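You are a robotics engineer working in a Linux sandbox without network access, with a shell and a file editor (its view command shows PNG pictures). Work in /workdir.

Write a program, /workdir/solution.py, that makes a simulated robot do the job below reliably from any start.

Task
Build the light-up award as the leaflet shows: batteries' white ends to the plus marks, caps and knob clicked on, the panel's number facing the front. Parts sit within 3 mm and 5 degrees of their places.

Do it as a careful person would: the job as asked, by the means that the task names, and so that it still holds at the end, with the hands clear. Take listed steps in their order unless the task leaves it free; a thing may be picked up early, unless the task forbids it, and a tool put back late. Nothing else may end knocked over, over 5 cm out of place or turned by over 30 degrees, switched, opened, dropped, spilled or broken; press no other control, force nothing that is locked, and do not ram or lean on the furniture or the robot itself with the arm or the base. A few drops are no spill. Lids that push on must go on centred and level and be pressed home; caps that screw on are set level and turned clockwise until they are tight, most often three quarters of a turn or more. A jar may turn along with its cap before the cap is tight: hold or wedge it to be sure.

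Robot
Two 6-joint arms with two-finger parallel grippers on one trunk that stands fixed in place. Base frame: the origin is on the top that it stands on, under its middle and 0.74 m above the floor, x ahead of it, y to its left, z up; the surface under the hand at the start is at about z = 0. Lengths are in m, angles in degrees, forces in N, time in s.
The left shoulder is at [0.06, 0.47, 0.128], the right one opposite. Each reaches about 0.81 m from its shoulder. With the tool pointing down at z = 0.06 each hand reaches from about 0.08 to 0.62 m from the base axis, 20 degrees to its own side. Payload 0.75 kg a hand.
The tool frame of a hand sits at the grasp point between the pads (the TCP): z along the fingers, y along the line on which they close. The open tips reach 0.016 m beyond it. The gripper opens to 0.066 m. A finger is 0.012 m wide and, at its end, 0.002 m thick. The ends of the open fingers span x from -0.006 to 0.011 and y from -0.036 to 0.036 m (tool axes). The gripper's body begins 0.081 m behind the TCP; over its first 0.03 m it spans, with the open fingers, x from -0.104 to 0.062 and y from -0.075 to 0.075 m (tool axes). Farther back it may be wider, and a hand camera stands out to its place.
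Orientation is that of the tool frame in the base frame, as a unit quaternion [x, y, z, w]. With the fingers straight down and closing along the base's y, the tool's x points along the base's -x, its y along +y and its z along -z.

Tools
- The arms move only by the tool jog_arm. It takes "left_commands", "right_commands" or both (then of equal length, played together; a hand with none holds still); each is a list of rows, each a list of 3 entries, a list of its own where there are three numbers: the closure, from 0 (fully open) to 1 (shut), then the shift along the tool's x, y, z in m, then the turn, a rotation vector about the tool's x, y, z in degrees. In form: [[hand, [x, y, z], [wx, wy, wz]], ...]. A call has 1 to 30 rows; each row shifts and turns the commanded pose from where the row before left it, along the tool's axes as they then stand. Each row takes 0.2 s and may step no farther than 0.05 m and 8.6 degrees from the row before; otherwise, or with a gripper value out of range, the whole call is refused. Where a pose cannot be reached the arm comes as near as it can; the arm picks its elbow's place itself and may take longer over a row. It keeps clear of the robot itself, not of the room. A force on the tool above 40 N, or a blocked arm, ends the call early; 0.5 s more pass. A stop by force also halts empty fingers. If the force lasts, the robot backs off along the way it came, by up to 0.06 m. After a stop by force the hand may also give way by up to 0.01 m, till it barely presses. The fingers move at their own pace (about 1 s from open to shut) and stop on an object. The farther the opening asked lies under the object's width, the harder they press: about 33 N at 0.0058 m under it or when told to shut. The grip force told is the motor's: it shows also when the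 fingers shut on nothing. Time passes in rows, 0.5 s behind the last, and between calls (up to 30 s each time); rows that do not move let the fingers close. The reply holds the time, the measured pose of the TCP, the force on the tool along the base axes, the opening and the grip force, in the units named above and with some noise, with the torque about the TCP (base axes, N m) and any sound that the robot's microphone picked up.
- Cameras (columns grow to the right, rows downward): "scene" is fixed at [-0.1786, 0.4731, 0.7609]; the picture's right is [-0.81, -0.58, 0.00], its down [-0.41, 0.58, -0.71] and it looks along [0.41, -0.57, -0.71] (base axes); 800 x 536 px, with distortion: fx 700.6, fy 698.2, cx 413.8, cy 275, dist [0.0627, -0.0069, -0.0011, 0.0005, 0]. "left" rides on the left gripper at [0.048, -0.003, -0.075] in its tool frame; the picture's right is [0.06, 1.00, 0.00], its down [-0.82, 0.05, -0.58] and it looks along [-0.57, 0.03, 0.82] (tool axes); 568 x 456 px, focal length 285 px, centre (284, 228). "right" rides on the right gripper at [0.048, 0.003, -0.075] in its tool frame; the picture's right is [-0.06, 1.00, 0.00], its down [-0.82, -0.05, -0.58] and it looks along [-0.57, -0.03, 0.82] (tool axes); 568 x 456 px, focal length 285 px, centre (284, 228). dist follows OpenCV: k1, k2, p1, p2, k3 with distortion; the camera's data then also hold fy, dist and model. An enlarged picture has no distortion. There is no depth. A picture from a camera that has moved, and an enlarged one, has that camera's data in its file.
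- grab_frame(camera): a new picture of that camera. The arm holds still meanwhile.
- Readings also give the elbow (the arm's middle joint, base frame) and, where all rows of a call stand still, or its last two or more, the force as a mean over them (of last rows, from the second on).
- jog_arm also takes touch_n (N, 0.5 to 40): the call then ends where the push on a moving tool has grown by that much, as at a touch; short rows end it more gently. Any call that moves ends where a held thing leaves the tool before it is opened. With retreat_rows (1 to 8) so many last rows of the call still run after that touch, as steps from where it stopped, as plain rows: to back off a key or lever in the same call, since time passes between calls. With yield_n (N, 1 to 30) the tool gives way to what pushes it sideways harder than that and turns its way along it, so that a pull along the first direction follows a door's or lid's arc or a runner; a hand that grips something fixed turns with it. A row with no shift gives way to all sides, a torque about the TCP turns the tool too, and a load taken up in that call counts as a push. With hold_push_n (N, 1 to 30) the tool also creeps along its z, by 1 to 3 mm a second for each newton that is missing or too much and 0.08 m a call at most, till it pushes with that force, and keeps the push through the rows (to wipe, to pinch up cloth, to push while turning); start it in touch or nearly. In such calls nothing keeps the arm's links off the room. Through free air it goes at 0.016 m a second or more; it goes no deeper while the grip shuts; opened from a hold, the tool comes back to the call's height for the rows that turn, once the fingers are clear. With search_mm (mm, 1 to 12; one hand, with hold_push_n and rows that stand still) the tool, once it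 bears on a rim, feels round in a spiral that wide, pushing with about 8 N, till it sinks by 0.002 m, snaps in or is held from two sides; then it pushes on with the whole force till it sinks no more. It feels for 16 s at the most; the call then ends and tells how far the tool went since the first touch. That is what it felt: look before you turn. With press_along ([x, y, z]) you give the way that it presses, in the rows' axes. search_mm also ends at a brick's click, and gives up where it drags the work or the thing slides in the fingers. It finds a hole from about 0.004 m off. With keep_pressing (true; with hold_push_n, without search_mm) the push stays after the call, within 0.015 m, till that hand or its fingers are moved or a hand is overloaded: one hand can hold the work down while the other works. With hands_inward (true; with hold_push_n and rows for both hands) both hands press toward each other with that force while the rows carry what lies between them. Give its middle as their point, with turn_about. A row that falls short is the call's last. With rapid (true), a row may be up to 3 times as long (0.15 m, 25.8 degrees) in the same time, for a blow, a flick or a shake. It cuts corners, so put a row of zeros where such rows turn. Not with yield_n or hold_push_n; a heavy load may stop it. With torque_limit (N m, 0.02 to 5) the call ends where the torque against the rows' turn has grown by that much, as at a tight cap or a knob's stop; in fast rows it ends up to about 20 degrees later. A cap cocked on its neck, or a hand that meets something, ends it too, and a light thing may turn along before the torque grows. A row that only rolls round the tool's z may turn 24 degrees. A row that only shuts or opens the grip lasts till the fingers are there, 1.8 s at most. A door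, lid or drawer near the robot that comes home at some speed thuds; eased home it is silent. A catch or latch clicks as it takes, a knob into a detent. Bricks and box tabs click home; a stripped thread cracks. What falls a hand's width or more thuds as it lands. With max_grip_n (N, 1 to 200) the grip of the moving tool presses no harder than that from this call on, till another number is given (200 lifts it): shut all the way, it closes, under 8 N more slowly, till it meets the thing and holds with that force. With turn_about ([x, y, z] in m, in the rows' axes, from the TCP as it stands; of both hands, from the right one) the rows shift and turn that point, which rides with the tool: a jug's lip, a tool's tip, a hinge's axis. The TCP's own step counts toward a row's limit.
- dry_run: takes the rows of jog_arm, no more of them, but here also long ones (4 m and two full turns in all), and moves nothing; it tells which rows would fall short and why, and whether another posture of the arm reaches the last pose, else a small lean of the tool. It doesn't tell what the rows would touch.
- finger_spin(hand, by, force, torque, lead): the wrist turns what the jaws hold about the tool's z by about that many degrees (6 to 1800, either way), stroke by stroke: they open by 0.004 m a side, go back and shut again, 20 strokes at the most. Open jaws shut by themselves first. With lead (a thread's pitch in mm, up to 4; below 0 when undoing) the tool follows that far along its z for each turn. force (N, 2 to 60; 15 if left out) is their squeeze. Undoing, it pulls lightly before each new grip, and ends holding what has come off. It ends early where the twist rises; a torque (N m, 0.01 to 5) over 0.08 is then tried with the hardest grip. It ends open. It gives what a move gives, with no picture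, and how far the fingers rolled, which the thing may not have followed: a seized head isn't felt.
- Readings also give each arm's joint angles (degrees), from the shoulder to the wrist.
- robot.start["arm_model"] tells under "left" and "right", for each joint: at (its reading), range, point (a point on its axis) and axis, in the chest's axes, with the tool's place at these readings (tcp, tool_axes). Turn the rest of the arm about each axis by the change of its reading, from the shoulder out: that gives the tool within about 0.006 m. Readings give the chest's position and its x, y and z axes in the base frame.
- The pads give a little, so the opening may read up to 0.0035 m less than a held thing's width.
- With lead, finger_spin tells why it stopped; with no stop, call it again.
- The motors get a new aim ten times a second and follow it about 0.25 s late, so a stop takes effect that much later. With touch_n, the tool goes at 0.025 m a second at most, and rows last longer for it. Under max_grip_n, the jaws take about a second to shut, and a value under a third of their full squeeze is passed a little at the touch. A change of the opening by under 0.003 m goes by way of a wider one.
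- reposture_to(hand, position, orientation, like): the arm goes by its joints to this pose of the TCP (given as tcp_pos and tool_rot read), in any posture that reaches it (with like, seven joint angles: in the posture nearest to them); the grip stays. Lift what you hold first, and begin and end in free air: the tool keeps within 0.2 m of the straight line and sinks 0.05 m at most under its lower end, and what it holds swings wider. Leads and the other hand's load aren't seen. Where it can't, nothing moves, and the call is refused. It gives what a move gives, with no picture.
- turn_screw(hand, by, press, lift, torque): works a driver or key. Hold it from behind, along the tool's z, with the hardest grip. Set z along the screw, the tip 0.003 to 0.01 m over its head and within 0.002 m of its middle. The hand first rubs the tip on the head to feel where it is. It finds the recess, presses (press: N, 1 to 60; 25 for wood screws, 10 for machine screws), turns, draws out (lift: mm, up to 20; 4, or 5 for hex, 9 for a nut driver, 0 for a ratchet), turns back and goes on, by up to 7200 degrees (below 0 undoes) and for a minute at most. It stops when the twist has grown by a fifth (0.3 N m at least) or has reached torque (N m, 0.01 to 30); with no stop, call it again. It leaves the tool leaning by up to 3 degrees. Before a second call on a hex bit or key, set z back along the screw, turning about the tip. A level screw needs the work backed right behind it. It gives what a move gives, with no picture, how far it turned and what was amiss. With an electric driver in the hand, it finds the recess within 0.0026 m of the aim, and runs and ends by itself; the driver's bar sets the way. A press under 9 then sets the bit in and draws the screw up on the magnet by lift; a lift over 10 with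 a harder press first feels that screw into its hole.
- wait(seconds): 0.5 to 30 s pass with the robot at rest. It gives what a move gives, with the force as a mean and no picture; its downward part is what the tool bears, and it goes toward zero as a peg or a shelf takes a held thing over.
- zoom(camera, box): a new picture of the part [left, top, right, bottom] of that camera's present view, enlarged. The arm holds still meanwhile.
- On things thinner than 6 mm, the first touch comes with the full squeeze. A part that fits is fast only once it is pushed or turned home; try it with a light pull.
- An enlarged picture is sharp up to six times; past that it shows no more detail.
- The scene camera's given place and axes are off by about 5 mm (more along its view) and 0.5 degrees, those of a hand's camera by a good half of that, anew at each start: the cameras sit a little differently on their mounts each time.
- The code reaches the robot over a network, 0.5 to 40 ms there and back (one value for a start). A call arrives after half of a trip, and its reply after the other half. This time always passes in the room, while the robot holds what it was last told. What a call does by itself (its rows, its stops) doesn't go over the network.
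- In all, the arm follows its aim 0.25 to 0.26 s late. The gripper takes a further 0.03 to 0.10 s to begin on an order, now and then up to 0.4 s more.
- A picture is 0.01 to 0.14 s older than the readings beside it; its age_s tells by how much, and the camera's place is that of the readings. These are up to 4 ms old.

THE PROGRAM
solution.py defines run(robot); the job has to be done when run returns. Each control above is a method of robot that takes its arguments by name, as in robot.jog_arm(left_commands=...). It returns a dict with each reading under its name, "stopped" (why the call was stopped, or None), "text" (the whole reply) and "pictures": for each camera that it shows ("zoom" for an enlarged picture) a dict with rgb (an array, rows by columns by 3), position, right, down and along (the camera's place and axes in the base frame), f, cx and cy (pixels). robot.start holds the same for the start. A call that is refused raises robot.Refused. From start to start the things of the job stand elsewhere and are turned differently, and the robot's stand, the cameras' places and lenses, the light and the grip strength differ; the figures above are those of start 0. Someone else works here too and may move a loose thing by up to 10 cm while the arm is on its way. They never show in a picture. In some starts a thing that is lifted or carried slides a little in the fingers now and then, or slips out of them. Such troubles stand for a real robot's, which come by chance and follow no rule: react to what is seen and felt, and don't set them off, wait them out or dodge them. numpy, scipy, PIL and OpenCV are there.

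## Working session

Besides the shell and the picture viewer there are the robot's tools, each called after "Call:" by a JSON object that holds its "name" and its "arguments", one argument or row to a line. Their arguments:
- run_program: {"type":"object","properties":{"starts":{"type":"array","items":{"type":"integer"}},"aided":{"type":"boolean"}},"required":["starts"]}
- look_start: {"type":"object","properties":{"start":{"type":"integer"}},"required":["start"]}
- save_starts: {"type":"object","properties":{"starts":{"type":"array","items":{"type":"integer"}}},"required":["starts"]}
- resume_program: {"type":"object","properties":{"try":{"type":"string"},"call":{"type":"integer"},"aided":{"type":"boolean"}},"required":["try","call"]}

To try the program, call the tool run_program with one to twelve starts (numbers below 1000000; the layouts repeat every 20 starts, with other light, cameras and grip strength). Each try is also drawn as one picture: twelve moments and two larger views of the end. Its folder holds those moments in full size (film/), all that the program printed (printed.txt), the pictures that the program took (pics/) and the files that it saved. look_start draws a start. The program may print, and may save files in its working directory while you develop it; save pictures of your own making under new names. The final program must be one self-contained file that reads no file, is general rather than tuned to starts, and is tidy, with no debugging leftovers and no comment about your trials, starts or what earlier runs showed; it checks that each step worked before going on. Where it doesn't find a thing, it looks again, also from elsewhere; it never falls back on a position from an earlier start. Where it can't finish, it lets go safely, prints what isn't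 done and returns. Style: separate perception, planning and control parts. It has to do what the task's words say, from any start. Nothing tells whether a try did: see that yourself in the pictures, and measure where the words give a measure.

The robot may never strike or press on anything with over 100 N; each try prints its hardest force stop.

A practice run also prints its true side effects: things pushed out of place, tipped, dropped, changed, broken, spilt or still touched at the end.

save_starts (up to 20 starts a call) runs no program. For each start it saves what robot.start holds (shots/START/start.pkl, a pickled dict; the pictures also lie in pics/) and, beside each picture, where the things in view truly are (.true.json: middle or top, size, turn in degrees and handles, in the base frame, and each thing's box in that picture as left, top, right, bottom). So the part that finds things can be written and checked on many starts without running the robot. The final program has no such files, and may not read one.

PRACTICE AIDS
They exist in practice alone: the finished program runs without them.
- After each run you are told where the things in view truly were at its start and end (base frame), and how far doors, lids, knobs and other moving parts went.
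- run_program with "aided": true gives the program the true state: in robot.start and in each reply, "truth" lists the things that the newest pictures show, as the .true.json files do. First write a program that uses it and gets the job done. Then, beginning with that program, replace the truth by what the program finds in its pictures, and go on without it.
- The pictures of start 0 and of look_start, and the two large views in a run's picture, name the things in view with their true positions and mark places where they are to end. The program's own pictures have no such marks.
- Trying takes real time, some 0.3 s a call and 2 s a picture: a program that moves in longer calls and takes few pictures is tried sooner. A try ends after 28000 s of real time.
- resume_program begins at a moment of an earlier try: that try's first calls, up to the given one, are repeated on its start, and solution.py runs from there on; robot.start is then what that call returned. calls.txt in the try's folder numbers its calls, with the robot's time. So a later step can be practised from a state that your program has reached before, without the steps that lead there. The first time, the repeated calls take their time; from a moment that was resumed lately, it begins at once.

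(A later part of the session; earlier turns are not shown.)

```bash
cd /workdir/dev && ls && wc -l s??_*.py && cat s55_gauge.py
```

```text
P.pkl
ba.py
bm.py
bm2.py
dbg.py
e1.py
e2.py
e3.py
e4.py
e5.py
final.py
fits.pkl
fits2.pkl
kin0.py
ld.py
lg.sh
mk.sh
old1
p1.py
p2.py
p3.py
p4.py
p5.py
plot.py
probe2.py
probe3.py
probe_lib.py
rect.py
s00_head.py
s05_kin.py
s10_kit.py
s11_parts.py
s12_kinds.py
s20_fit.py
s22_find.py
s25_cal.py
s30_plan.py
s32_grasp.py
s40_hand.py
s50_crew.py
s55_gauge.py
s60_job.py
t1.py
t10.py
t11.py
t12.py
t13.py
t14.py
t15.py
t16.py
t17.py
t18.py
t19.py
t2.py
t20.py
t21.py
t22.py
t3.py
t30.py
t31.py
t32.py
t4.py
t40.py
t41.py
t42.py
t43.py
t44.py
t45.py
t5.py
t50.py
t51.py
t52.py
t6.py
t60.py
t61.py
t62.py
t7.py
t70.py
t71.py
tb.py
   254 s00_head.py
    75 s05_kin.py
    68 s10_kit.py
   145 s11_parts.py
   142 s12_kinds.py
   244 s20_fit.py
   182 s22_find.py
    92 s25_cal.py
   155 s30_plan.py
    92 s32_grasp.py
   249 s40_hand.py
   170 s50_crew.py
   156 s55_gauge.py
   277 s60_job.py
  2301 total


# ======================================================================================================================
# Perception at work: measuring a part in the fingers, and its seat
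# ======================================================================================================================

def weigh_up(hand):
    """Measures how the held part sits between the fingers, where it may have slid or turned."""
    shape, place = hand.load()[0]
    axes = np.kron(np.eye(2), hand.hold[:3, :3])
    best = None
    for reach, swings in ((4, (0,)), (12, (0, -6, 6, -14, 14, -24, 24))):
        view = hand.look_at(apply(place, shape.corners()), (reach + 2) * MM)
        trust = axes.T @ looseness(np.array([reach / 2, 1, reach / 2]) * MM, np.array([1, reach, 1]) * DEG) @ axes
        fit = measure(view, shape, view.tool @ hand.hold, reach * MM, trust, turns=np.outer(swings, view.tool[:3, 1]))
        if best is None or fit.support > best[0] + 0.05:
            best = fit.support, inverse(view.tool) @ fit.place
        if best[0] > 0.78:
            break
    if best[0] < 0.5:
        raise Setback(f'the {hand.held.kind.name} does not sit in the fingers as it should')
    hand.hold = best[1]


class Gauge:
    """Measures a held part and its seat with the holding hand's own camera, so that the arm's errors drop out."""

    def __init__(self, crew, hand, kind, seat):
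        self.crew, self.bench, self.hand, self.kind = crew, crew.bench, hand, kind
        self.base = self.bench.base.place       # as this hand's readings have it
        self.seat = self.aimed = seat           # in the base's frame: as drawn, and as seen

    def entry(self):
        """The tool's pose when the part first meets its seat."""
        return self.base @ raised(self.aimed, self.kind.lead_in) @ inverse(self.hand.hold)

    def foot(self):
        return apply(self.hand.hold, self.kind.foot)

    def built_in(self, *kinds):
        return [(thing.kind.shape, self.base @ thing.seat) for thing in self.bench.parts
                if thing.seat is not None and thing.kind in kinds]

    def sight_from_above(self):
        weigh_up(self.hand)
        if self.kind is not COVER:      # it hides the base, which was therefore sighted with the empty hand
            self.sight_base()
        if self.kind in (CAP, KNOB):
            self.sight_pin()

    def sight_from_near(self):
        weigh_up(self.hand)
        if self.kind in (BAR, BATTERY):
            self.sight_base()

    def find_base(self, view, guess, reach, trust, blockers):
        """The base's pose by its own edges or, once that is on, by those of the cover."""
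        if self.bench.covered:
            shape, offset = COVER.shape, COVER.seats[0]
            screens = self.built_in(CAP, KNOB) + [(pin, self.base) for pin in PIN_SHAPES]
        else:
            shape, offset, screens = BASE, AS_IT_IS, self.built_in(BAR, BATTERY)
        screens = [(other, guess @ inverse(self.base) @ place) for other, place in screens]
        for scale in (1, 2.5):
            fit = measure(view, shape, guess @ offset, scale * reach, trust / scale ** 2, screens + blockers)
            if fit.support > 0.6:
                break
        if fit.support < 0.45 or fit.count < 30:
            raise Setback('the base is not where it should be')
        return fit.place @ inverse(offset)

    def sight_base(self):
        view = self.hand.look()
        self.base = self.find_base(view, self.base, 6 * MM, looseness(2 * MM, 0.7 * DEG), self.hand.load())
        return view

    def sight_pin(self):
        """Aims at the pin itself: the cover, by which the base was found, has some play around the pins."""
        pin = min(PIN_SHAPES, key=lambda pin: np.linalg.norm(pin.corners().mean(axis=0) - self.seat[:3, 3]))
        view = self.hand.look_at(apply(self.base, pin.corners()), 8 * MM)
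        fit = measure(view, pin, self.base, 2.5 * MM, looseness(np.array([1, 1, 0.15]) * MM, 0.01 * DEG),
                      self.hand.load())
        if fit.support > 0.5 and fit.count > 10:
            self.aimed = inverse(self.base) @ fit.place @ self.seat

    def find_part(self, view, kind, seat):
        """Where a part is that should be in a seat, both in the base's frame; None unless it is near there."""
        screens = [(BASE, self.base)] if kind in (BAR, BATTERY) else []
        down, up = (measure(view, kind.shape, self.base @ raised(seat, height), 6 * MM, looseness(3 * MM, 3 * DEG),
                            screens) for height in (0, kind.lead_in))
        fit = up if up.support > down.support + 0.05 else down
        return upright(kind, inverse(self.base) @ fit.place) if fit.support > 0.55 else None

    def sight_part(self):
        """Where the part is once it has been let go."""
        return self.find_part(self.hand.look() if self.kind is COVER else self.sight_base(), self.kind, self.aimed)


class Onlooker(Gauge):
    """The hand that holds the panel sees it only edge-on, so the other hand's camera measures it against the cover."""

    AZIMUTHS = np.array([67, 59, 74, 52, 110]) * DEG        # from the front: each shows both the face and the edge
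    DIPS = np.array([28, 21, 36, 45]) * DEG
    DISTANCES = (0.22, 0.26, 0.19, 0.31)
    # How far off the cover may be, and the trust in its pose: seen from a new vantage, and again from the same.
    ARRIVING = 12 * MM, looseness(8 * MM, 1.5 * DEG)
    SLIDING = 4 * MM, looseness(np.array([1, 1, 0.02]) * MM, np.array([0.02, 0.02, 0.5]) * DEG)

    def __init__(self, *job):
        super().__init__(*job)
        self.watcher, self.seen_base, self.watching = self.hand.partner, self.base, False

    def outline(self, height):
        """Points on the cover, and on the panel at a height above its seat."""
        return np.vstack([apply(self.seen_base @ COVER.seats[0], COVER.shape.corners()),
                          apply(self.seen_base @ raised(self.seat, height), PANEL.shape.corners())])

    def take_vantage(self):
        lowered = [(shape, raised(place, -self.kind.lead_in - SIGHTING_HEIGHT)) for shape, place in self.hand.body()]
        azimuths = heading(self.base[:3, 0]) - np.sign(self.watcher.arm.shoulder[1]) * self.AZIMUTHS
        self.watcher.open_to(FULL_OPENING)
        self.watching = self.crew.view_from(self.watcher, self.outline(self.kind.lead_in), self.bench.screens(),
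                                            azimuths, self.DIPS, self.DISTANCES, shunned=lowered)
        if not self.watching:
            raise Setback('the other hand finds no place from which to watch the panel')

    def watch(self, guess, reach):
        """The panel's fit near a guessed pose, both in the base's frame."""
        doubt = self.SLIDING
        if not self.watching:
            self.take_vantage()
            doubt = self.ARRIVING
        view = self.watcher.look_at(self.outline(guess[2, 3] - self.seat[2, 3]), 0.02)
        self.seen_base = self.find_base(view, self.seen_base, *doubt, self.hand.body())
        screens = [(shape, self.seen_base @ inverse(self.base) @ place) for shape, place in self.hand.body()]
        screens.append((COVER.shape, self.seen_base @ COVER.seats[0]))
        swings = np.outer((0, -3, 3, -7, 7, -12, 12), self.seen_base[:3, 0])
        fit = measure(view, PANEL.shape, self.seen_base @ guess, reach, looseness(reach / 2, 2 * DEG), screens, swings)
        fit.place = inverse(self.seen_base) @ fit.place
        return fit

    def sight_held(self, reach):
        fit = self.watch(inverse(self.base) @ self.hand.tool @ self.hand.hold, reach)
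        if fit.support < 0.45:
            raise Setback('the panel does not sit in the fingers as it should')
        self.hand.hold = inverse(self.hand.tool) @ self.base @ fit.place

    def sight_from_above(self):
        self.sight_held(14 * MM)

    def sight_from_near(self):
        self.sight_held(4 * MM)

    def sight_part(self):
        fit = self.watch(self.seat, 14 * MM)
        return fit.place if fit.support > 0.45 else None
```

```bash
cd /workdir/dev && cat s60_job.py
```

```text
# ======================================================================================================================
# The job
# ======================================================================================================================

TRIES = 10              # handlings and setbacks for one seat
REPEAT_COST = 1.5       # the surcharge on a hand for each try that it has had at a part, after the first
DITHERS = ((0, 0), (0.7, 0), (-0.7, 0), (0, 0), (0, 0.6), (0, -0.6))    # mm along and across the jaws, by approach


def squared_up(hold, grip):
    """A part's pose in the tool's frame once the jaws have centred it and turned it flat against them."""
    across = grip.tool[:3, 1]
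    rotation = turn_onto(hold[:3, :3] @ across, Y_AXIS) @ hold[:3, :3]
    pinched = apply(grip.tool, FINGERTIPS)
    return pose(apply(hold, pinched) * [1, 0, 1] - rotation @ pinched, rotation)


def sits_in(kind, seat, place):
    """Whether a part at a place is down in a seat, within what the seat's play and the camera's error explain."""
    if place is None:
        return False
    miss = min((difference(seat @ twin, place, kind.middle) for twin in kind.twins), key=lambda miss: abs(miss[5]))
    height = (apply(place, kind.skin)[:, 2] - apply(seat, kind.skin)[:, 2]).max()
    return np.linalg.norm(miss[:2]) < 4.5 * MM and abs(miss[5]) < 10 * DEG and height < 4 * MM


class Builder:
    """Takes the leaflet's steps in their order, and repeats one that did not work."""

    def __init__(self, robot):
        self.bench = Bench()
        self.crew = Crew(robot, self.bench)
        self.scout = Scout(self.crew)
        self.uses = collections.Counter()       # of each arm, since the last part was built in

    def build(self):
        if not any(self.attempt('finding the kit', self.scout.survey) for _ in range(3)):
            raise Setback('the kit was not found')
        tries = collections.Counter()
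        while self.bench.open_seats():
            kind, index = step = self.bench.open_seats()[0]
            tries[step] += 1
            if tries[step] > TRIES:
                raise Setback(f'fitting the {kind.name} did not work')
            self.attempt(f'fitting the {kind.name}', self.advance, kind, kind.seats[index])

    def attempt(self, title, step, *arguments):
        try:
            self.free_hands()
            step(*arguments)
        except Setback as setback:
            print(f'While {title}, {setback}.')
            return False
        return True

    def choose(self, kind, seat):
        """The loose part that is easiest to bring to a seat, and the first handling on its way."""
        loose = [thing for thing in self.bench.of_kind(kind) if thing.seat is None]
        for thing in loose:
            if not thing.sure:
                self.scout.search(thing)
        arms = {arm: REPEAT_COST * max(self.uses[arm] - 1, 0) for arm in self.crew.arms}
        ways = [(thing, plan_way(arms, self.bench, thing, self.bench.base.place @ seat)) for thing in loose]
        thing, handling = min(ways, key=lambda way: way[1].cost if way[1] else math.inf)
        if handling is None:
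            thing.sure = False
            raise Setback('no hand can get at it')
        self.uses[handling.arm] += 1
        return thing, handling

    def advance(self, kind, seat):
        """Brings a loose part one handling nearer to a seat."""
        thing, handling = self.choose(kind, seat)
        hand = self.crew.hands[self.crew.arms.index(handling.arm)]
        self.crew.park(hand.partner)
        gauge = (Onlooker if kind is PANEL else Gauge)(self.crew, hand, kind,
                                                       inverse(self.bench.base.place) @ handling.goal)
        if kind is COVER and handling.final and not sits_in(kind, handling.goal, thing.place):
            self.look_inside(hand, gauge, handling.goal @ handling.grip.tool)
        hand.grip, thing.place = handling.grip, handling.start
        self.sight_loose(hand, thing)
        if handling.final and sits_in(kind, handling.goal, thing.place):
            self.verify(hand, thing, gauge, hand.snaps)
        elif handling.final:
            self.pick(hand, thing)
            self.insert(hand, thing, gauge)
        else:
            self.pick(hand, thing)
            self.set_down(hand, handling.goal @ inverse(hand.hold))

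    def look_inside(self, hand, gauge, tool):
        """Sights the base from above the pose at which the cover will hide it, and checks what is built into it."""
        self.crew.go(hand, raised(tool, COVER.lead_in + SIGHTING_HEIGHT))
        hand.open_to(FULL_OPENING)
        view = gauge.sight_base()
        for thing in self.bench.parts:
            if thing.seat is not None and view.shows(view.project(apply(gauge.base @ thing.seat, thing.kind.skin))).mean() > 0.6:
                if not sits_in(thing.kind, thing.seat, gauge.find_part(view, thing.kind, thing.seat)):
                    thing.seat, thing.sure = None, False
                    raise Setback(f'the {thing.kind.name} under it is not in its seat')

    # ---- taking a part, and putting it down

    def sight_loose(self, hand, thing):
        """Hovers over a loose part until it is seen to lie right under the fingers."""
        kind, grip = thing.kind, hand.grip
        hand.open_to(grip.taking)
        shape = STAND.shape if kind is PANEL else kind.shape
        yaws = np.outer((0,) if kind in (CAP, KNOB) else (0, -5, 5), Z_AXIS)
        for _ in range(3):
            self.crew.go(hand, raised(thing.place @ grip.tool, HOVER))
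            view = hand.look_at(apply(thing.place, shape.corners()), 16 * MM)
            trust = upright_trust(thing.place, [0.01, 0.01, 0.003], np.array([1.5, 1.5, 6]) * DEG)
            fit = measure(view, shape, thing.place, 13 * MM, trust, self.bench.placed([thing, self.bench.stand]), yaws)
            if fit.support < 0.55:
                thing.sure = False
                raise Setback('it is no longer where it was seen')
            shift, thing.place = difference(thing.place, fit.place, kind.middle), upright(kind, fit.place)
            if kind is BATTERY and wrong_way_round(view, thing.place):
                thing.place = thing.place @ HALF_TURN
                raise Setback('it lies the other way round')
            if np.linalg.norm(shift[:3]) < 6 * MM and np.linalg.norm(shift[3:]) < 6 * DEG:
                break

    def pick(self, hand, thing):
        grip = hand.grip
        goal = thing.place @ grip.tool
        hand.slide(raised(goal, 0.02))
        hand.aim(goal, FINGERTIPS, tolerance((1.8, 1.8, 4), 2.5), 3 * MM)
        if hand.sink_to(goal, FINGERTIPS, 1 * MM) < 4 * MM:
            hand.shut()
        if abs(hand.width + 1.5 * MM - grip.width) > 3.5 * MM:
            hand.open_to(grip.taking)
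            hand.rise(HOVER)
            thing.sure = False
            raise Setback('the fingers did not get it')
        hand.held, hand.taken_at = thing, hand.tool
        hand.hold = squared_up(inverse(hand.tool) @ thing.place, grip)
        if thing.kind is PANEL:
            hand.rise(HOVER)
        else:
            hand.rise(SIGHTING_HEIGHT)
            weigh_up(hand)

    def set_down(self, hand, goal):
        """Lowers the held part, with the tool at a goal, until it touches; the fingers leave it lengthwise."""
        thing = hand.held
        rim = raised(goal, STAND_DEPTH * MM * (thing.kind is PANEL))
        self.crew.go(hand, raised(rim, SIGHTING_HEIGHT))
        hand.aim(rim, FINGERTIPS, tolerance(4, 1.5), 6 * MM)
        if thing.kind is PANEL:
            hand.feel_in(rim, apply(hand.hold, PANEL.foot), tolerance((1, 2, 50), 4, thing.place))
        hand.push_down(hand.TOUCH, goal[2, 3] - 15 * MM)
        if thing.kind is not PANEL:
            thing.place, thing.sure = upright(thing.kind, hand.tool @ hand.hold), thing.kind is not BAR
        hand.open_to(hand.grip.leaving)
        hand.slide(hand.tool @ pose([0, 0, -HOVER]))

    def free_hands(self):
        """Puts back what a hand still holds after a setback, and notes where anything fell that it lost."""
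        for hand in self.crew.hands:
            if hand.held and hand.still_holds():
                self.set_down(hand, hand.taken_at)
            elif hand.held:
                self.write_off(hand.held, hand.tool @ hand.hold)
                hand.open_to(hand.grip.taking)

    def write_off(self, thing, near):
        """Notes that a part has to be sought, under a pose; the panel can be taken only from its stand."""
        thing.sure = False
        if thing.kind is not PANEL:
            thing.place = pose([*near[:2, 3], self.bench.ground(near[:2, 3])], near[:3, :3])

    # ---- building a part in

    def insert(self, hand, thing, gauge):
        kind, snaps = thing.kind, hand.snaps
        self.crew.go(hand, raised(gauge.entry(), SIGHTING_HEIGHT))
        for dither in DITHERS:
            try:
                if self.approach(hand, gauge, rot_z(heading(hand.tool[:3, 0]))[:, :2] @ dither * MM):
                    break
            except Setback as setback:
                print(f'While bringing in the {kind.name}, {setback}.')
                if not hand.still_holds():
                    break
            hand.rise(SIGHTING_HEIGHT - hand.height_over(gauge.entry(), gauge.foot()))
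        else:
            raise Setback('it does not go in')
        self.write_off(thing, hand.tool @ hand.hold)
        if kind is PANEL:
            self.leave_upright(hand, gauge)
        hand.open_to(hand.grip.leaving)
        hand.rise(HOVER)
        self.verify(hand, thing, gauge, snaps)

    def approach(self, hand, gauge, aside):
        """One try at bringing the held part down into its seat and pushing it home."""
        kind = gauge.kind
        for _ in range(3):
            gauge.sight_from_above()
            if np.linalg.norm(tolerance(8, 4) @ difference(hand.tool, raised(gauge.entry(), SIGHTING_HEIGHT))) < 1:
                break
            hand.slide(raised(gauge.entry(), SIGHTING_HEIGHT))
        hand.aim(gauge.entry(), gauge.foot(), tolerance((1.5, 1.5, 4), (1, 1, min(kind.play[4], 20) + 0.3)), 10 * MM)
        hand.sink_to(gauge.entry(), gauge.foot(), 7 * MM)
        gauge.sight_from_near()
        entry, foot = shifted(gauge.entry(), aside), gauge.foot()
        if not hand.feel_in(entry, foot, tolerance((*kind.play[:2], 100), kind.play[2:], gauge.base)):
            return False
        hand.push_down(kind.push, entry[2, 3] - kind.lead_in - 8 * MM)
        return hand.height_over(entry, foot) < 4 * MM - kind.lead_in

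    def leave_upright(self, hand, gauge):
        """The slot has play enough for the panel to stay leaning; between barely open fingers it rights itself."""
        for _ in range(5):
            hand.open_to(hand.grip.width + 2.5 * MM)
            hand.open_to(hand.grip.leaving)
            place = gauge.sight_part()
            lean = 0.0 if place is None else difference(gauge.seat, place, PANEL.middle)[0]
            if abs(lean) < 1.5 * MM:
                break
            goal = shifted(hand.tool, -0.6 * lean * gauge.base[:3, 0])
            hand.home_in(goal, FINGERTIPS, tolerance((0.6, 3, 10), 5, gauge.base), joints=hand.FINE_JOINTS)

    def verify(self, hand, thing, gauge, snaps):
        """Looks whether a part that was let go sits in its seat, and presses one home that has not snapped in."""
        kind = thing.kind
        place = gauge.sight_part()
        if kind.clicks and hand.snaps == snaps and place is not None \
                and np.linalg.norm(place[:2, 3] - gauge.aimed[:2, 3]) < 4.5 * MM:
            self.press(hand, gauge)
            place = gauge.sight_part()
        if place is None:
            raise Setback('it is not to be seen in its seat')
        thing.place, thing.sure = self.bench.base.place @ place, True
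        if not sits_in(kind, gauge.aimed, place):
            raise Setback('it is not down in its seat')
        thing.place, thing.seat = self.bench.base.place @ gauge.seat, gauge.seat
        self.uses.clear()

    def press(self, hand, gauge):
        """Presses on the top of a part with the shut fingers."""
        goal = pose(apply(gauge.base @ gauge.aimed, gauge.kind.top), hand.tool[:3, :3]) @ pose(-FINGERTIPS)
        hand.shut()
        hand.aim(goal, FINGERTIPS, tolerance((1.5, 1.5, 4), 10), 12 * MM)
        hand.push_down(gauge.kind.push + 10, goal[2, 3] - 6 * MM)
        hand.rise(HOVER)
        hand.open_to(hand.grip.taking)

    # ---- the end

    def stand_clear(self):
        """Lets go of anything still held, at worst on what lies under it, and takes both hands out of the way."""
        with contextlib.suppress(Setback):
            self.free_hands()
        for hand in sorted(self.crew.hands, key=lambda hand: hand.tool[2, 3]):
            with contextlib.suppress(Setback):
                if hand.held:
                    hand.push_down(hand.TOUCH, 0.0)
                    hand.open_to(hand.grip.taking)
                self.crew.park(hand)

    def undone(self):
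        return [thing.kind.name for thing in self.bench.parts if thing.seat is None]


def run(robot):
    builder = Builder(robot)
    try:
        builder.build()
    except (Setback, robot.Refused) as trouble:
        print(f'Giving up: {trouble}.')
    builder.stand_clear()
    print(f"Not built in: {', '.join(builder.undone())}." if builder.undone() else 'The award is built.')
```

```bash
cd /workdir/dev && cat s00_head.py s05_kin.py s10_kit.py
```

```text
"""Builds the light-up award: LED bar, batteries, cover, caps, knob, panel.

The arms' readings are only roughly true, so every grasp and every insertion is steered by the hand's own camera,
in which 3-D edge models of the part and of its seat are fitted.

Sections: geometry, the kit and the hand (models), perception, planning, control, the job.
Units are metres and radians; the drawings of the parts are given in millimetres.
"""
import collections
import contextlib
import copy
import itertools
import math

import cv2
import numpy as np
from scipy.optimize import least_squares
from scipy.spatial import ConvexHull
from scipy.spatial.transform import Rotation

MM = 0.001
DEG = math.pi / 180


# ======================================================================================================================
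# Geometry
# ======================================================================================================================

X_AXIS, Y_AXIS, Z_AXIS = np.eye(3)


def turn(vector):
    """Rotation matrix of a rotation vector."""
    return cv2.Rodrigues(np.asarray(vector, float))[0]


def turn_vector(rotation):
    return Rotation.from_matrix(rotation).as_rotvec()


def rot_x(angle):
    return turn(X_AXIS * angle)


def rot_y(angle):
    return turn(Y_AXIS * angle)


def rot_z(angle):
    return turn(Z_AXIS * angle)


def pose(position=(0, 0, 0), rotation=None):
    result = np.eye(4)
    result[:3, 3] = position
    if rotation is not None:
        result[:3, :3] = rotation
    return result


def inverse(frame):
    return pose(-frame[:3, :3].T @ frame[:3, 3], frame[:3, :3].T)


def apply(frame, points):
    return np.asarray(points, float) @ frame[:3, :3].T + frame[:3, 3]


def shifted(frame, offset):
    """The frame moved by an offset given in its parent's axes."""
    return pose(frame[:3, 3] + offset, frame[:3, :3])


def raised(frame, height):
    return shifted(frame, Z_AXIS * height)


def stepped(frame, step):
    """The frame shifted and turned by six numbers, in its own axes."""
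    return frame @ pose(step[:3], turn(step[3:]))


def step_between(first, second):
    between = inverse(first) @ second
    return np.r_[between[:3, 3], turn_vector(between[:3, :3])]


def difference(first, second, point=(0, 0, 0)):
    """From one frame to another: the shift of a point that rides with them, and the turn, in the parent's axes."""
    return np.r_[apply(second, point) - apply(first, point), turn_vector(second[:3, :3] @ first[:3, :3].T)]


def blend(first, second, share):
    return stepped(first, step_between(first, second) * share)


def unit(vector):
    vector = np.asarray(vector, float)
    return vector / np.maximum(np.linalg.norm(vector, axis=-1, keepdims=True), 1e-12)


def heading(vector):
    return math.atan2(vector[1], vector[0])


def wrapped(angle):
    return (angle + math.pi) % (2 * math.pi) - math.pi


def angle_between(first, second):
    return math.acos(np.clip(unit(first) @ unit(second), -1, 1))


def turn_onto(first, second):
    """The least rotation that takes one direction onto another."""
    return turn(unit(np.cross(first, second)) * angle_between(first, second))


def rectangle(x0, x1, y0, y1):
    return np.array([[x0, y0], [x1, y0], [x1, y1], [x0, y1]], float)


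def circle(x, y, radius, sides=24):
    angles = np.arange(sides) * 2 * math.pi / sides
    return np.c_[x + radius * np.cos(angles), y + radius * np.sin(angles)]


def rounded(x0, x1, y0, y1, radius):
    centres = rectangle(x0 + radius, x1 - radius, y0 + radius, y1 - radius)
    quarter = np.linspace(0, math.pi / 2, 6)
    return np.vstack([centre + radius * np.c_[np.cos(quarter + start), np.sin(quarter + start)]
                      for centre, start in zip(centres, np.array([2, 3, 0, 1]) * math.pi / 2)])


class Solid:
    """A convex body, kept as the planes that bound it."""

    def __init__(self, corners):
        self.corners = np.asarray(corners, float)
        planes = ConvexHull(self.corners).equations
        self.planes = planes[np.unique(planes.round(6), axis=0, return_index=True)[1]]

    def skin(self, spacing):
        """Points spread over the body's surface."""
        points = []
        for first, second, third in self.corners[ConvexHull(self.corners).simplices]:
            count = math.ceil(max(np.linalg.norm([second - first, third - first, third - second], axis=1)) / spacing)
            points += [first + (along * (second - first) + across * (third - first)) / count
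                       for along in range(count + 1) for across in range(count + 1 - along)]
        points = np.array(points)
        return np.vstack([self.corners, points[np.unique((points / spacing).round(), axis=0, return_index=True)[1]]])

    def ahead_of(self, place, depth):
        """The corners of that part of the placed body which lies beyond a depth along z."""
        corners = apply(place, self.corners)
        far, near = corners[corners[:, 2] > depth], corners[corners[:, 2] <= depth]
        cuts = far[:, None] + (near - far[:, None]) * (far[:, None, 2:] - depth) / (far[:, None, 2:] - near[:, 2:])
        return np.vstack([far, cuts.reshape(-1, 3)])

    def gap(self, points):
        """A lower bound of each point's distance from the body; negative inside it."""
        return (points @ self.planes[:, :3].T + self.planes[:, 3]).max(axis=-1)

    def hides(self, eye, points, margin):
        """Which points are hidden from the eye by the body grown by the margin."""
        at_eye = self.planes[:, :3] @ eye + self.planes[:, 3] - margin
        rate = (points - eye) @ self.planes[:, :3].T
        rate[np.abs(rate) < 1e-12] = 1e-12
        crossing = -at_eye / rate
        enters = np.where(rate < 0, crossing, 0).max(axis=1)
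        leaves = np.where(rate > 0, crossing, 1).min(axis=1)
        return np.maximum(enters, 0) < np.minimum(leaves, 1)


class Shape:
    """A thing's drawing: the edges that pictures show of it, and the solids that hide them or are in the way."""

    def __init__(self, spacing=2.0, see_through=False):
        self.spacing, self.see_through = spacing, see_through
        self.edges = np.zeros((0, 14))      # point, tangent, the two faces' normals, outline only, weight
        self.solids = []

    def edge(self, start, end, normals, outline_only=False, weight=1.0):
        start, end = np.asarray(start, float), np.asarray(end, float)
        length = np.linalg.norm(end - start)
        count = max(1, round(length / self.spacing))
        points = start + np.outer((np.arange(count) + 0.5) / count, end - start)
        rest = np.r_[unit(end - start), normals[0], normals[1], outline_only,
                     weight * min(1.0, length / count / self.spacing)]
        self.edges = np.vstack([self.edges, np.c_[points * MM, np.tile(rest, (count, 1))]])

    def ring(self, outline, z, facing=1, pocket=False, weight=1.0, frame=np.eye(3)):
        """The edge between a level face (facing up or down) and the wall along a counter-clockwise outline."""
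        for start, end in zip(outline, np.roll(outline, -1, axis=0)):
            wall = unit([end[1] - start[1], start[0] - end[0], 0]) * (-1 if pocket else 1)
            self.edge(frame @ [*start, z], frame @ [*end, z], (frame @ wall, frame @ Z_AXIS * facing), weight=weight)

    def uprights(self, outline, z0, z1, weight=1.0, frame=np.eye(3)):
        sides = np.roll(outline, -1, axis=0) - outline
        walls = unit(np.c_[sides[:, 1], -sides[:, 0], np.zeros(len(sides))]) @ frame.T
        for corner, before, after in zip(outline, np.roll(walls, 1, axis=0), walls):
            self.edge(frame @ [*corner, z0], frame @ [*corner, z1], (before, after), before @ after > 0.7, weight)

    def solid(self, outline, z0, z1, frame=np.eye(3)):
        self.solids.append(Solid([frame @ [x, y, z] * MM for x, y in outline for z in (z0, z1)]))

    def block(self, x0, x1, y0, y1, z0, z1):
        self.solid(rectangle(x0, x1, y0, y1), z0, z1)

    def prism(self, outline, z0, z1, weight=1.0, foot=1.0, frame=np.eye(3)):
        self.ring(outline, z1, weight=weight, frame=frame)
        if foot:
            self.ring(outline, z0, facing=-1, weight=weight * foot, frame=frame)
        self.uprights(outline, z0, z1, weight, frame)
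        self.solid(outline, z0, z1, frame)

    def lathe(self, profile, sharp, weights=None, frame=np.eye(3), sides=32):
        """A convex body of revolution from (radius, z) pairs, bottom first; sharp lists those that show as a crease."""
        profile = np.array(profile, float)
        slopes = np.diff(np.vstack([[0, profile[0, 1]], profile, [0, profile[-1, 1]]]), axis=0)
        weights = np.ones(len(profile)) if weights is None else weights

        def spun(angle, radius, z):
            return frame @ [radius * math.cos(angle), radius * math.sin(angle), z]

        def normal(angle, index):
            return unit(spun(angle, slopes[index, 1], -slopes[index, 0]))

        step = 2 * math.pi / sides
        for angle, (index, point) in itertools.product(np.arange(sides) * step, enumerate(profile)):
            self.edge(spun(angle, *point), spun(angle + step, *point),
                      (normal(angle + step / 2, index), normal(angle + step / 2, index + 1)),
                      index not in sharp, weights[index])
            if index:
                self.edge(spun(angle, *profile[index - 1]), spun(angle, *point),
                          (normal(angle - step / 2, index), normal(angle + step / 2, index)), True, weights[index - 1])
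        self.solids.append(Solid([spun(angle, *point) * MM for angle in np.arange(12) * math.pi / 6
                                  for point in profile]))

    def corners(self):
        return np.vstack([solid.corners for solid in self.solids])

    def skin(self, spacing):
        return np.vstack([solid.skin(spacing) for solid in self.solids])

    def seen_edges(self, eye):
        """The rows of the edges that show from a point in the shape's own frame."""
        to_eye = eye - self.edges[:, :3]
        first = (to_eye * self.edges[:, 6:9]).sum(axis=1) > 0
        second = (to_eye * self.edges[:, 9:12]).sum(axis=1) > 0
        edges = self.edges[np.where(self.edges[:, 12] > 0, first != second, first | second | self.see_through)]
        for solid in () if self.see_through else self.solids:
            edges = edges[~solid.hides(eye, edges[:, :3], -0.15 * MM)]
        return edges


class Arm:
    """One arm's joints (waist, shoulder, elbow, forearm roll, wrist pitch, wrist roll; signed as the right arm's),
    and its calibration: what to add to the joints' readings, and where the camera sits on the tool."""

    UPPER_ARM = np.array([0.0595, 0.0, 0.3])
    FOREARM = 0.3
    WRIST = 0.1997
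    LOWEST = np.array([-170, -100, 14, -170, -100, -170]) * DEG
    HIGHEST = np.array([170, 66, 170, 170, 122, 170]) * DEG

    def __init__(self, side, start):
        self.side = side
        self.signs = np.array([-1, 1, 1, -1, 1, -1]) if side == 'left' else np.ones(6)
        self.shoulder = np.array(start['arm_model'][side]['point'][1]) + np.round(start['chest position'], 3)
        self.offsets = np.zeros(6)
        self.mount = np.eye(4)

    def from_reading(self, angles):
        return np.delete(angles, 2) * DEG * self.signs

    def chain(self, joints):
        """Where each joint is, where its axis points, and the tool's pose."""
        waist = rot_z(joints[0])
        upper = waist @ rot_y(joints[1])
        fore = upper @ rot_y(joints[2])
        rolled = fore @ rot_z(joints[3])
        tool = rolled @ rot_y(joints[4]) @ rot_z(joints[5])
        elbow = self.shoulder + upper @ self.UPPER_ARM
        wrist = elbow + fore[:, 2] * self.FOREARM
        points = np.array([self.shoulder, self.shoulder, elbow, wrist, wrist, wrist])
        axes = np.array([Z_AXIS, waist[:, 1], waist[:, 1], fore[:, 2], rolled[:, 1], tool[:, 2]])
        return points, axes, pose(wrist + tool[:, 2] * self.WRIST, tool)

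    def tool(self, joints):
        return self.chain(joints)[2]

    def rates(self, joints, point=(0, 0, 0)):
        """How a point that rides with the tool shifts, and how the tool turns, for a unit turn of each joint."""
        points, axes, tool = self.chain(joints)
        return np.vstack([np.cross(axes, apply(tool, point) - points).T, axes.T])

    def refined(self, joints, tool, trust):
        """Joint angles corrected to agree with a reading of the tool's pose."""
        rates = self.rates(joints)
        weighted = rates.T @ trust
        return joints + np.linalg.solve(weighted @ rates + np.eye(6) / (0.04 * DEG) ** 2,
                                        weighted @ difference(self.tool(joints), tool))

    def solve(self, tool):
        """The elbow-up joints for a tool pose, or None where the arm is too short; limits are not looked at."""
        wrist = tool[:3, 3] - tool[:3, 2] * self.WRIST - self.shoulder
        upper, crank = np.linalg.norm(self.UPPER_ARM), math.atan2(self.UPPER_ARM[0], self.UPPER_ARM[2])
        cosine = (wrist @ wrist - upper ** 2 - self.FOREARM ** 2) / (2 * upper * self.FOREARM)
        if abs(cosine) > 1:
            return None
        bend = math.acos(cosine)
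        lean = (math.atan2(math.hypot(*wrist[:2]), wrist[2])
                - math.atan2(self.FOREARM * math.sin(bend), upper + self.FOREARM * cosine))
        hand = (rot_z(heading(wrist)) @ rot_y(lean + bend)).T @ tool[:3, :3]
        return np.array([heading(wrist), lean - crank, bend + crank, heading(hand[:, 2]),
                         math.acos(np.clip(hand[2, 2], -1, 1)), math.atan2(hand[2, 1], -hand[2, 0])])

    def leeway(self, joints):
        """How far the joint nearest to a limit is from it; below zero where the pose is out of reach."""
        if joints is None:
            return -1.0
        read = joints - self.offsets
        straight_wrist, straight_elbow = read[4] - 20 * DEG, read[2] - 26 * DEG
        return min((read - self.LOWEST).min(), (self.HIGHEST - read).min(), straight_wrist, straight_elbow)

    def reach(self, tool, leeway=0.0):
        joints = self.solve(tool)
        return joints if self.leeway(joints) >= leeway else None


# ======================================================================================================================
# The kit and the hand, drawn in millimetres
# The base's frame stands under its middle: x to the back, y to the left, z up.
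# ======================================================================================================================

BOARD_TOP = 0.015
RIM, FLOOR = 28, 6
POSTS = ((18, 81), (18, -81))
SHAFT = (-28, -81)
PINS = ((POSTS[0], 3.95, 43.7), (POSTS[1], 3.95, 43.7), (SHAFT, 2.97, 44.7))       # centre, radius, top
BOARD = (-140, 180, -420, 420)
LED_PITCH, LED_LEVEL = 14, 15.9
STAND_DEPTH = 22
LEAFLET_LEAN = 27 * DEG
UPRIGHT_FACE = np.array([[0, 0, -1], [-1, 0, 0], [0, 1, 0]], float)     # seen from the front: right, up, hither


def draw_pin(shape, centre, radius, top, foot, foot_weight=1.0):
    shape.ring(circle(*centre, radius - 0.85, 16), top, weight=2)
    shape.ring(circle(*centre, radius, 16), foot, facing=-1, weight=foot_weight)
    shape.uprights(circle(*centre, radius), foot, top - 0.8)
    shape.solid(circle(*centre, radius, 8), foot, top - 0.8)
    return shape


def draw_base():
    shape, top = Shape(2.5), RIM - 0.5
    outline, cavity = rounded(-50.9, 50.9, -94.9, 94.9, 8), rounded(-41.1, 41.1, -68.1, 68.1, 4)
    shape.ring(outline, top)
    shape.ring(outline, 0, facing=-1, weight=0.5)
    shape.uprights(outline, 0, top)
    shape.ring(cavity, top, pocket=True)
    shape.ring(cavity, FLOOR, pocket=True, weight=0.5)
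    shape.solid(rectangle(-45, 45, -90, 90), 0, FLOOR)
    for pin in PINS:
        draw_pin(shape, *pin, foot=top)
    cross = np.vstack([np.array([(1.4, 1.4), (1.4, 5), (-1.4, 5)]) @ rot_z(-quarter * math.pi / 2)[:2, :2]
                       for quarter in range(4)])
    bracket = np.array([(11.8, 48.1), (11.8, 66.8), (-11.8, 66.8), (-11.8, 48.1), (-7.9, 48.1), (-7.9, 60.9),
                        (7.9, 60.9), (7.9, 48.1)])
    for side in (-1, 1):
        shape.solid(rectangle(41.1 * side, 50.9 * side, -88, 88), 0, top)
        end = rounded(-50.9, 50.9, *sorted((68.1 * side, 94.9 * side)), 8)
        shape.solid(end[[0, 5, 6, 11, 12, 17, 18, 23]], 0, top)
        shape.solid(rectangle(-50.9, 50.9, 68.1 * side, 80 * side), 0, top)
        bay = 27.5 * side
        shape.ring(rectangle(-1.4, 1.4, bay + 10, bay + 20), FLOOR, weight=2)
        shape.ring(cross + [0, bay - 15], FLOOR, weight=2)
        shape.ring(bracket * side + [18, 0], 12.5)
        shape.ring(bracket * side + [18, 0], FLOOR, facing=-1, weight=0.5)
        shape.solid(rectangle(6.2, 29.8, 60.9 * side, 66.8 * side), FLOOR, 12.5)
        for x in (6.2, 25.9):
            shape.solid(rectangle(x, x + 3.9, 48.1 * side, 66.8 * side), FLOOR, 12.5)
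        for y in (bay - 17, bay + 17):
            shape.prism(rectangle(-25.1, -10.9, y - 2.9, y + 2.9), FLOOR, 9.6, weight=0.5, foot=0)
            for x in (-28.55, -10.25):
                shape.prism(rectangle(x, x + 2.8, y - 2.9, y + 2.9), FLOOR, 17.2, foot=0.5)
        shape.prism(rectangle(*sorted((52.4 * side, 61.9 * side)), -71.1, 71.1), 0, 9, weight=0.15)
        shape.prism(rectangle(-38, 38, *sorted((96.4 * side, 105.9 * side))), 0, 9, weight=0.15)
    for y in (-55, 0, 55):
        shape.prism(rectangle(-22.9, -13.1, y - 1, y + 1), FLOOR, 20.4, foot=0)
    return shape


BASE = draw_base()
PIN_SHAPES = [draw_pin(Shape(0.6), *pin, foot=36, foot_weight=0) for pin in PINS]       # what sticks out of the cover
```

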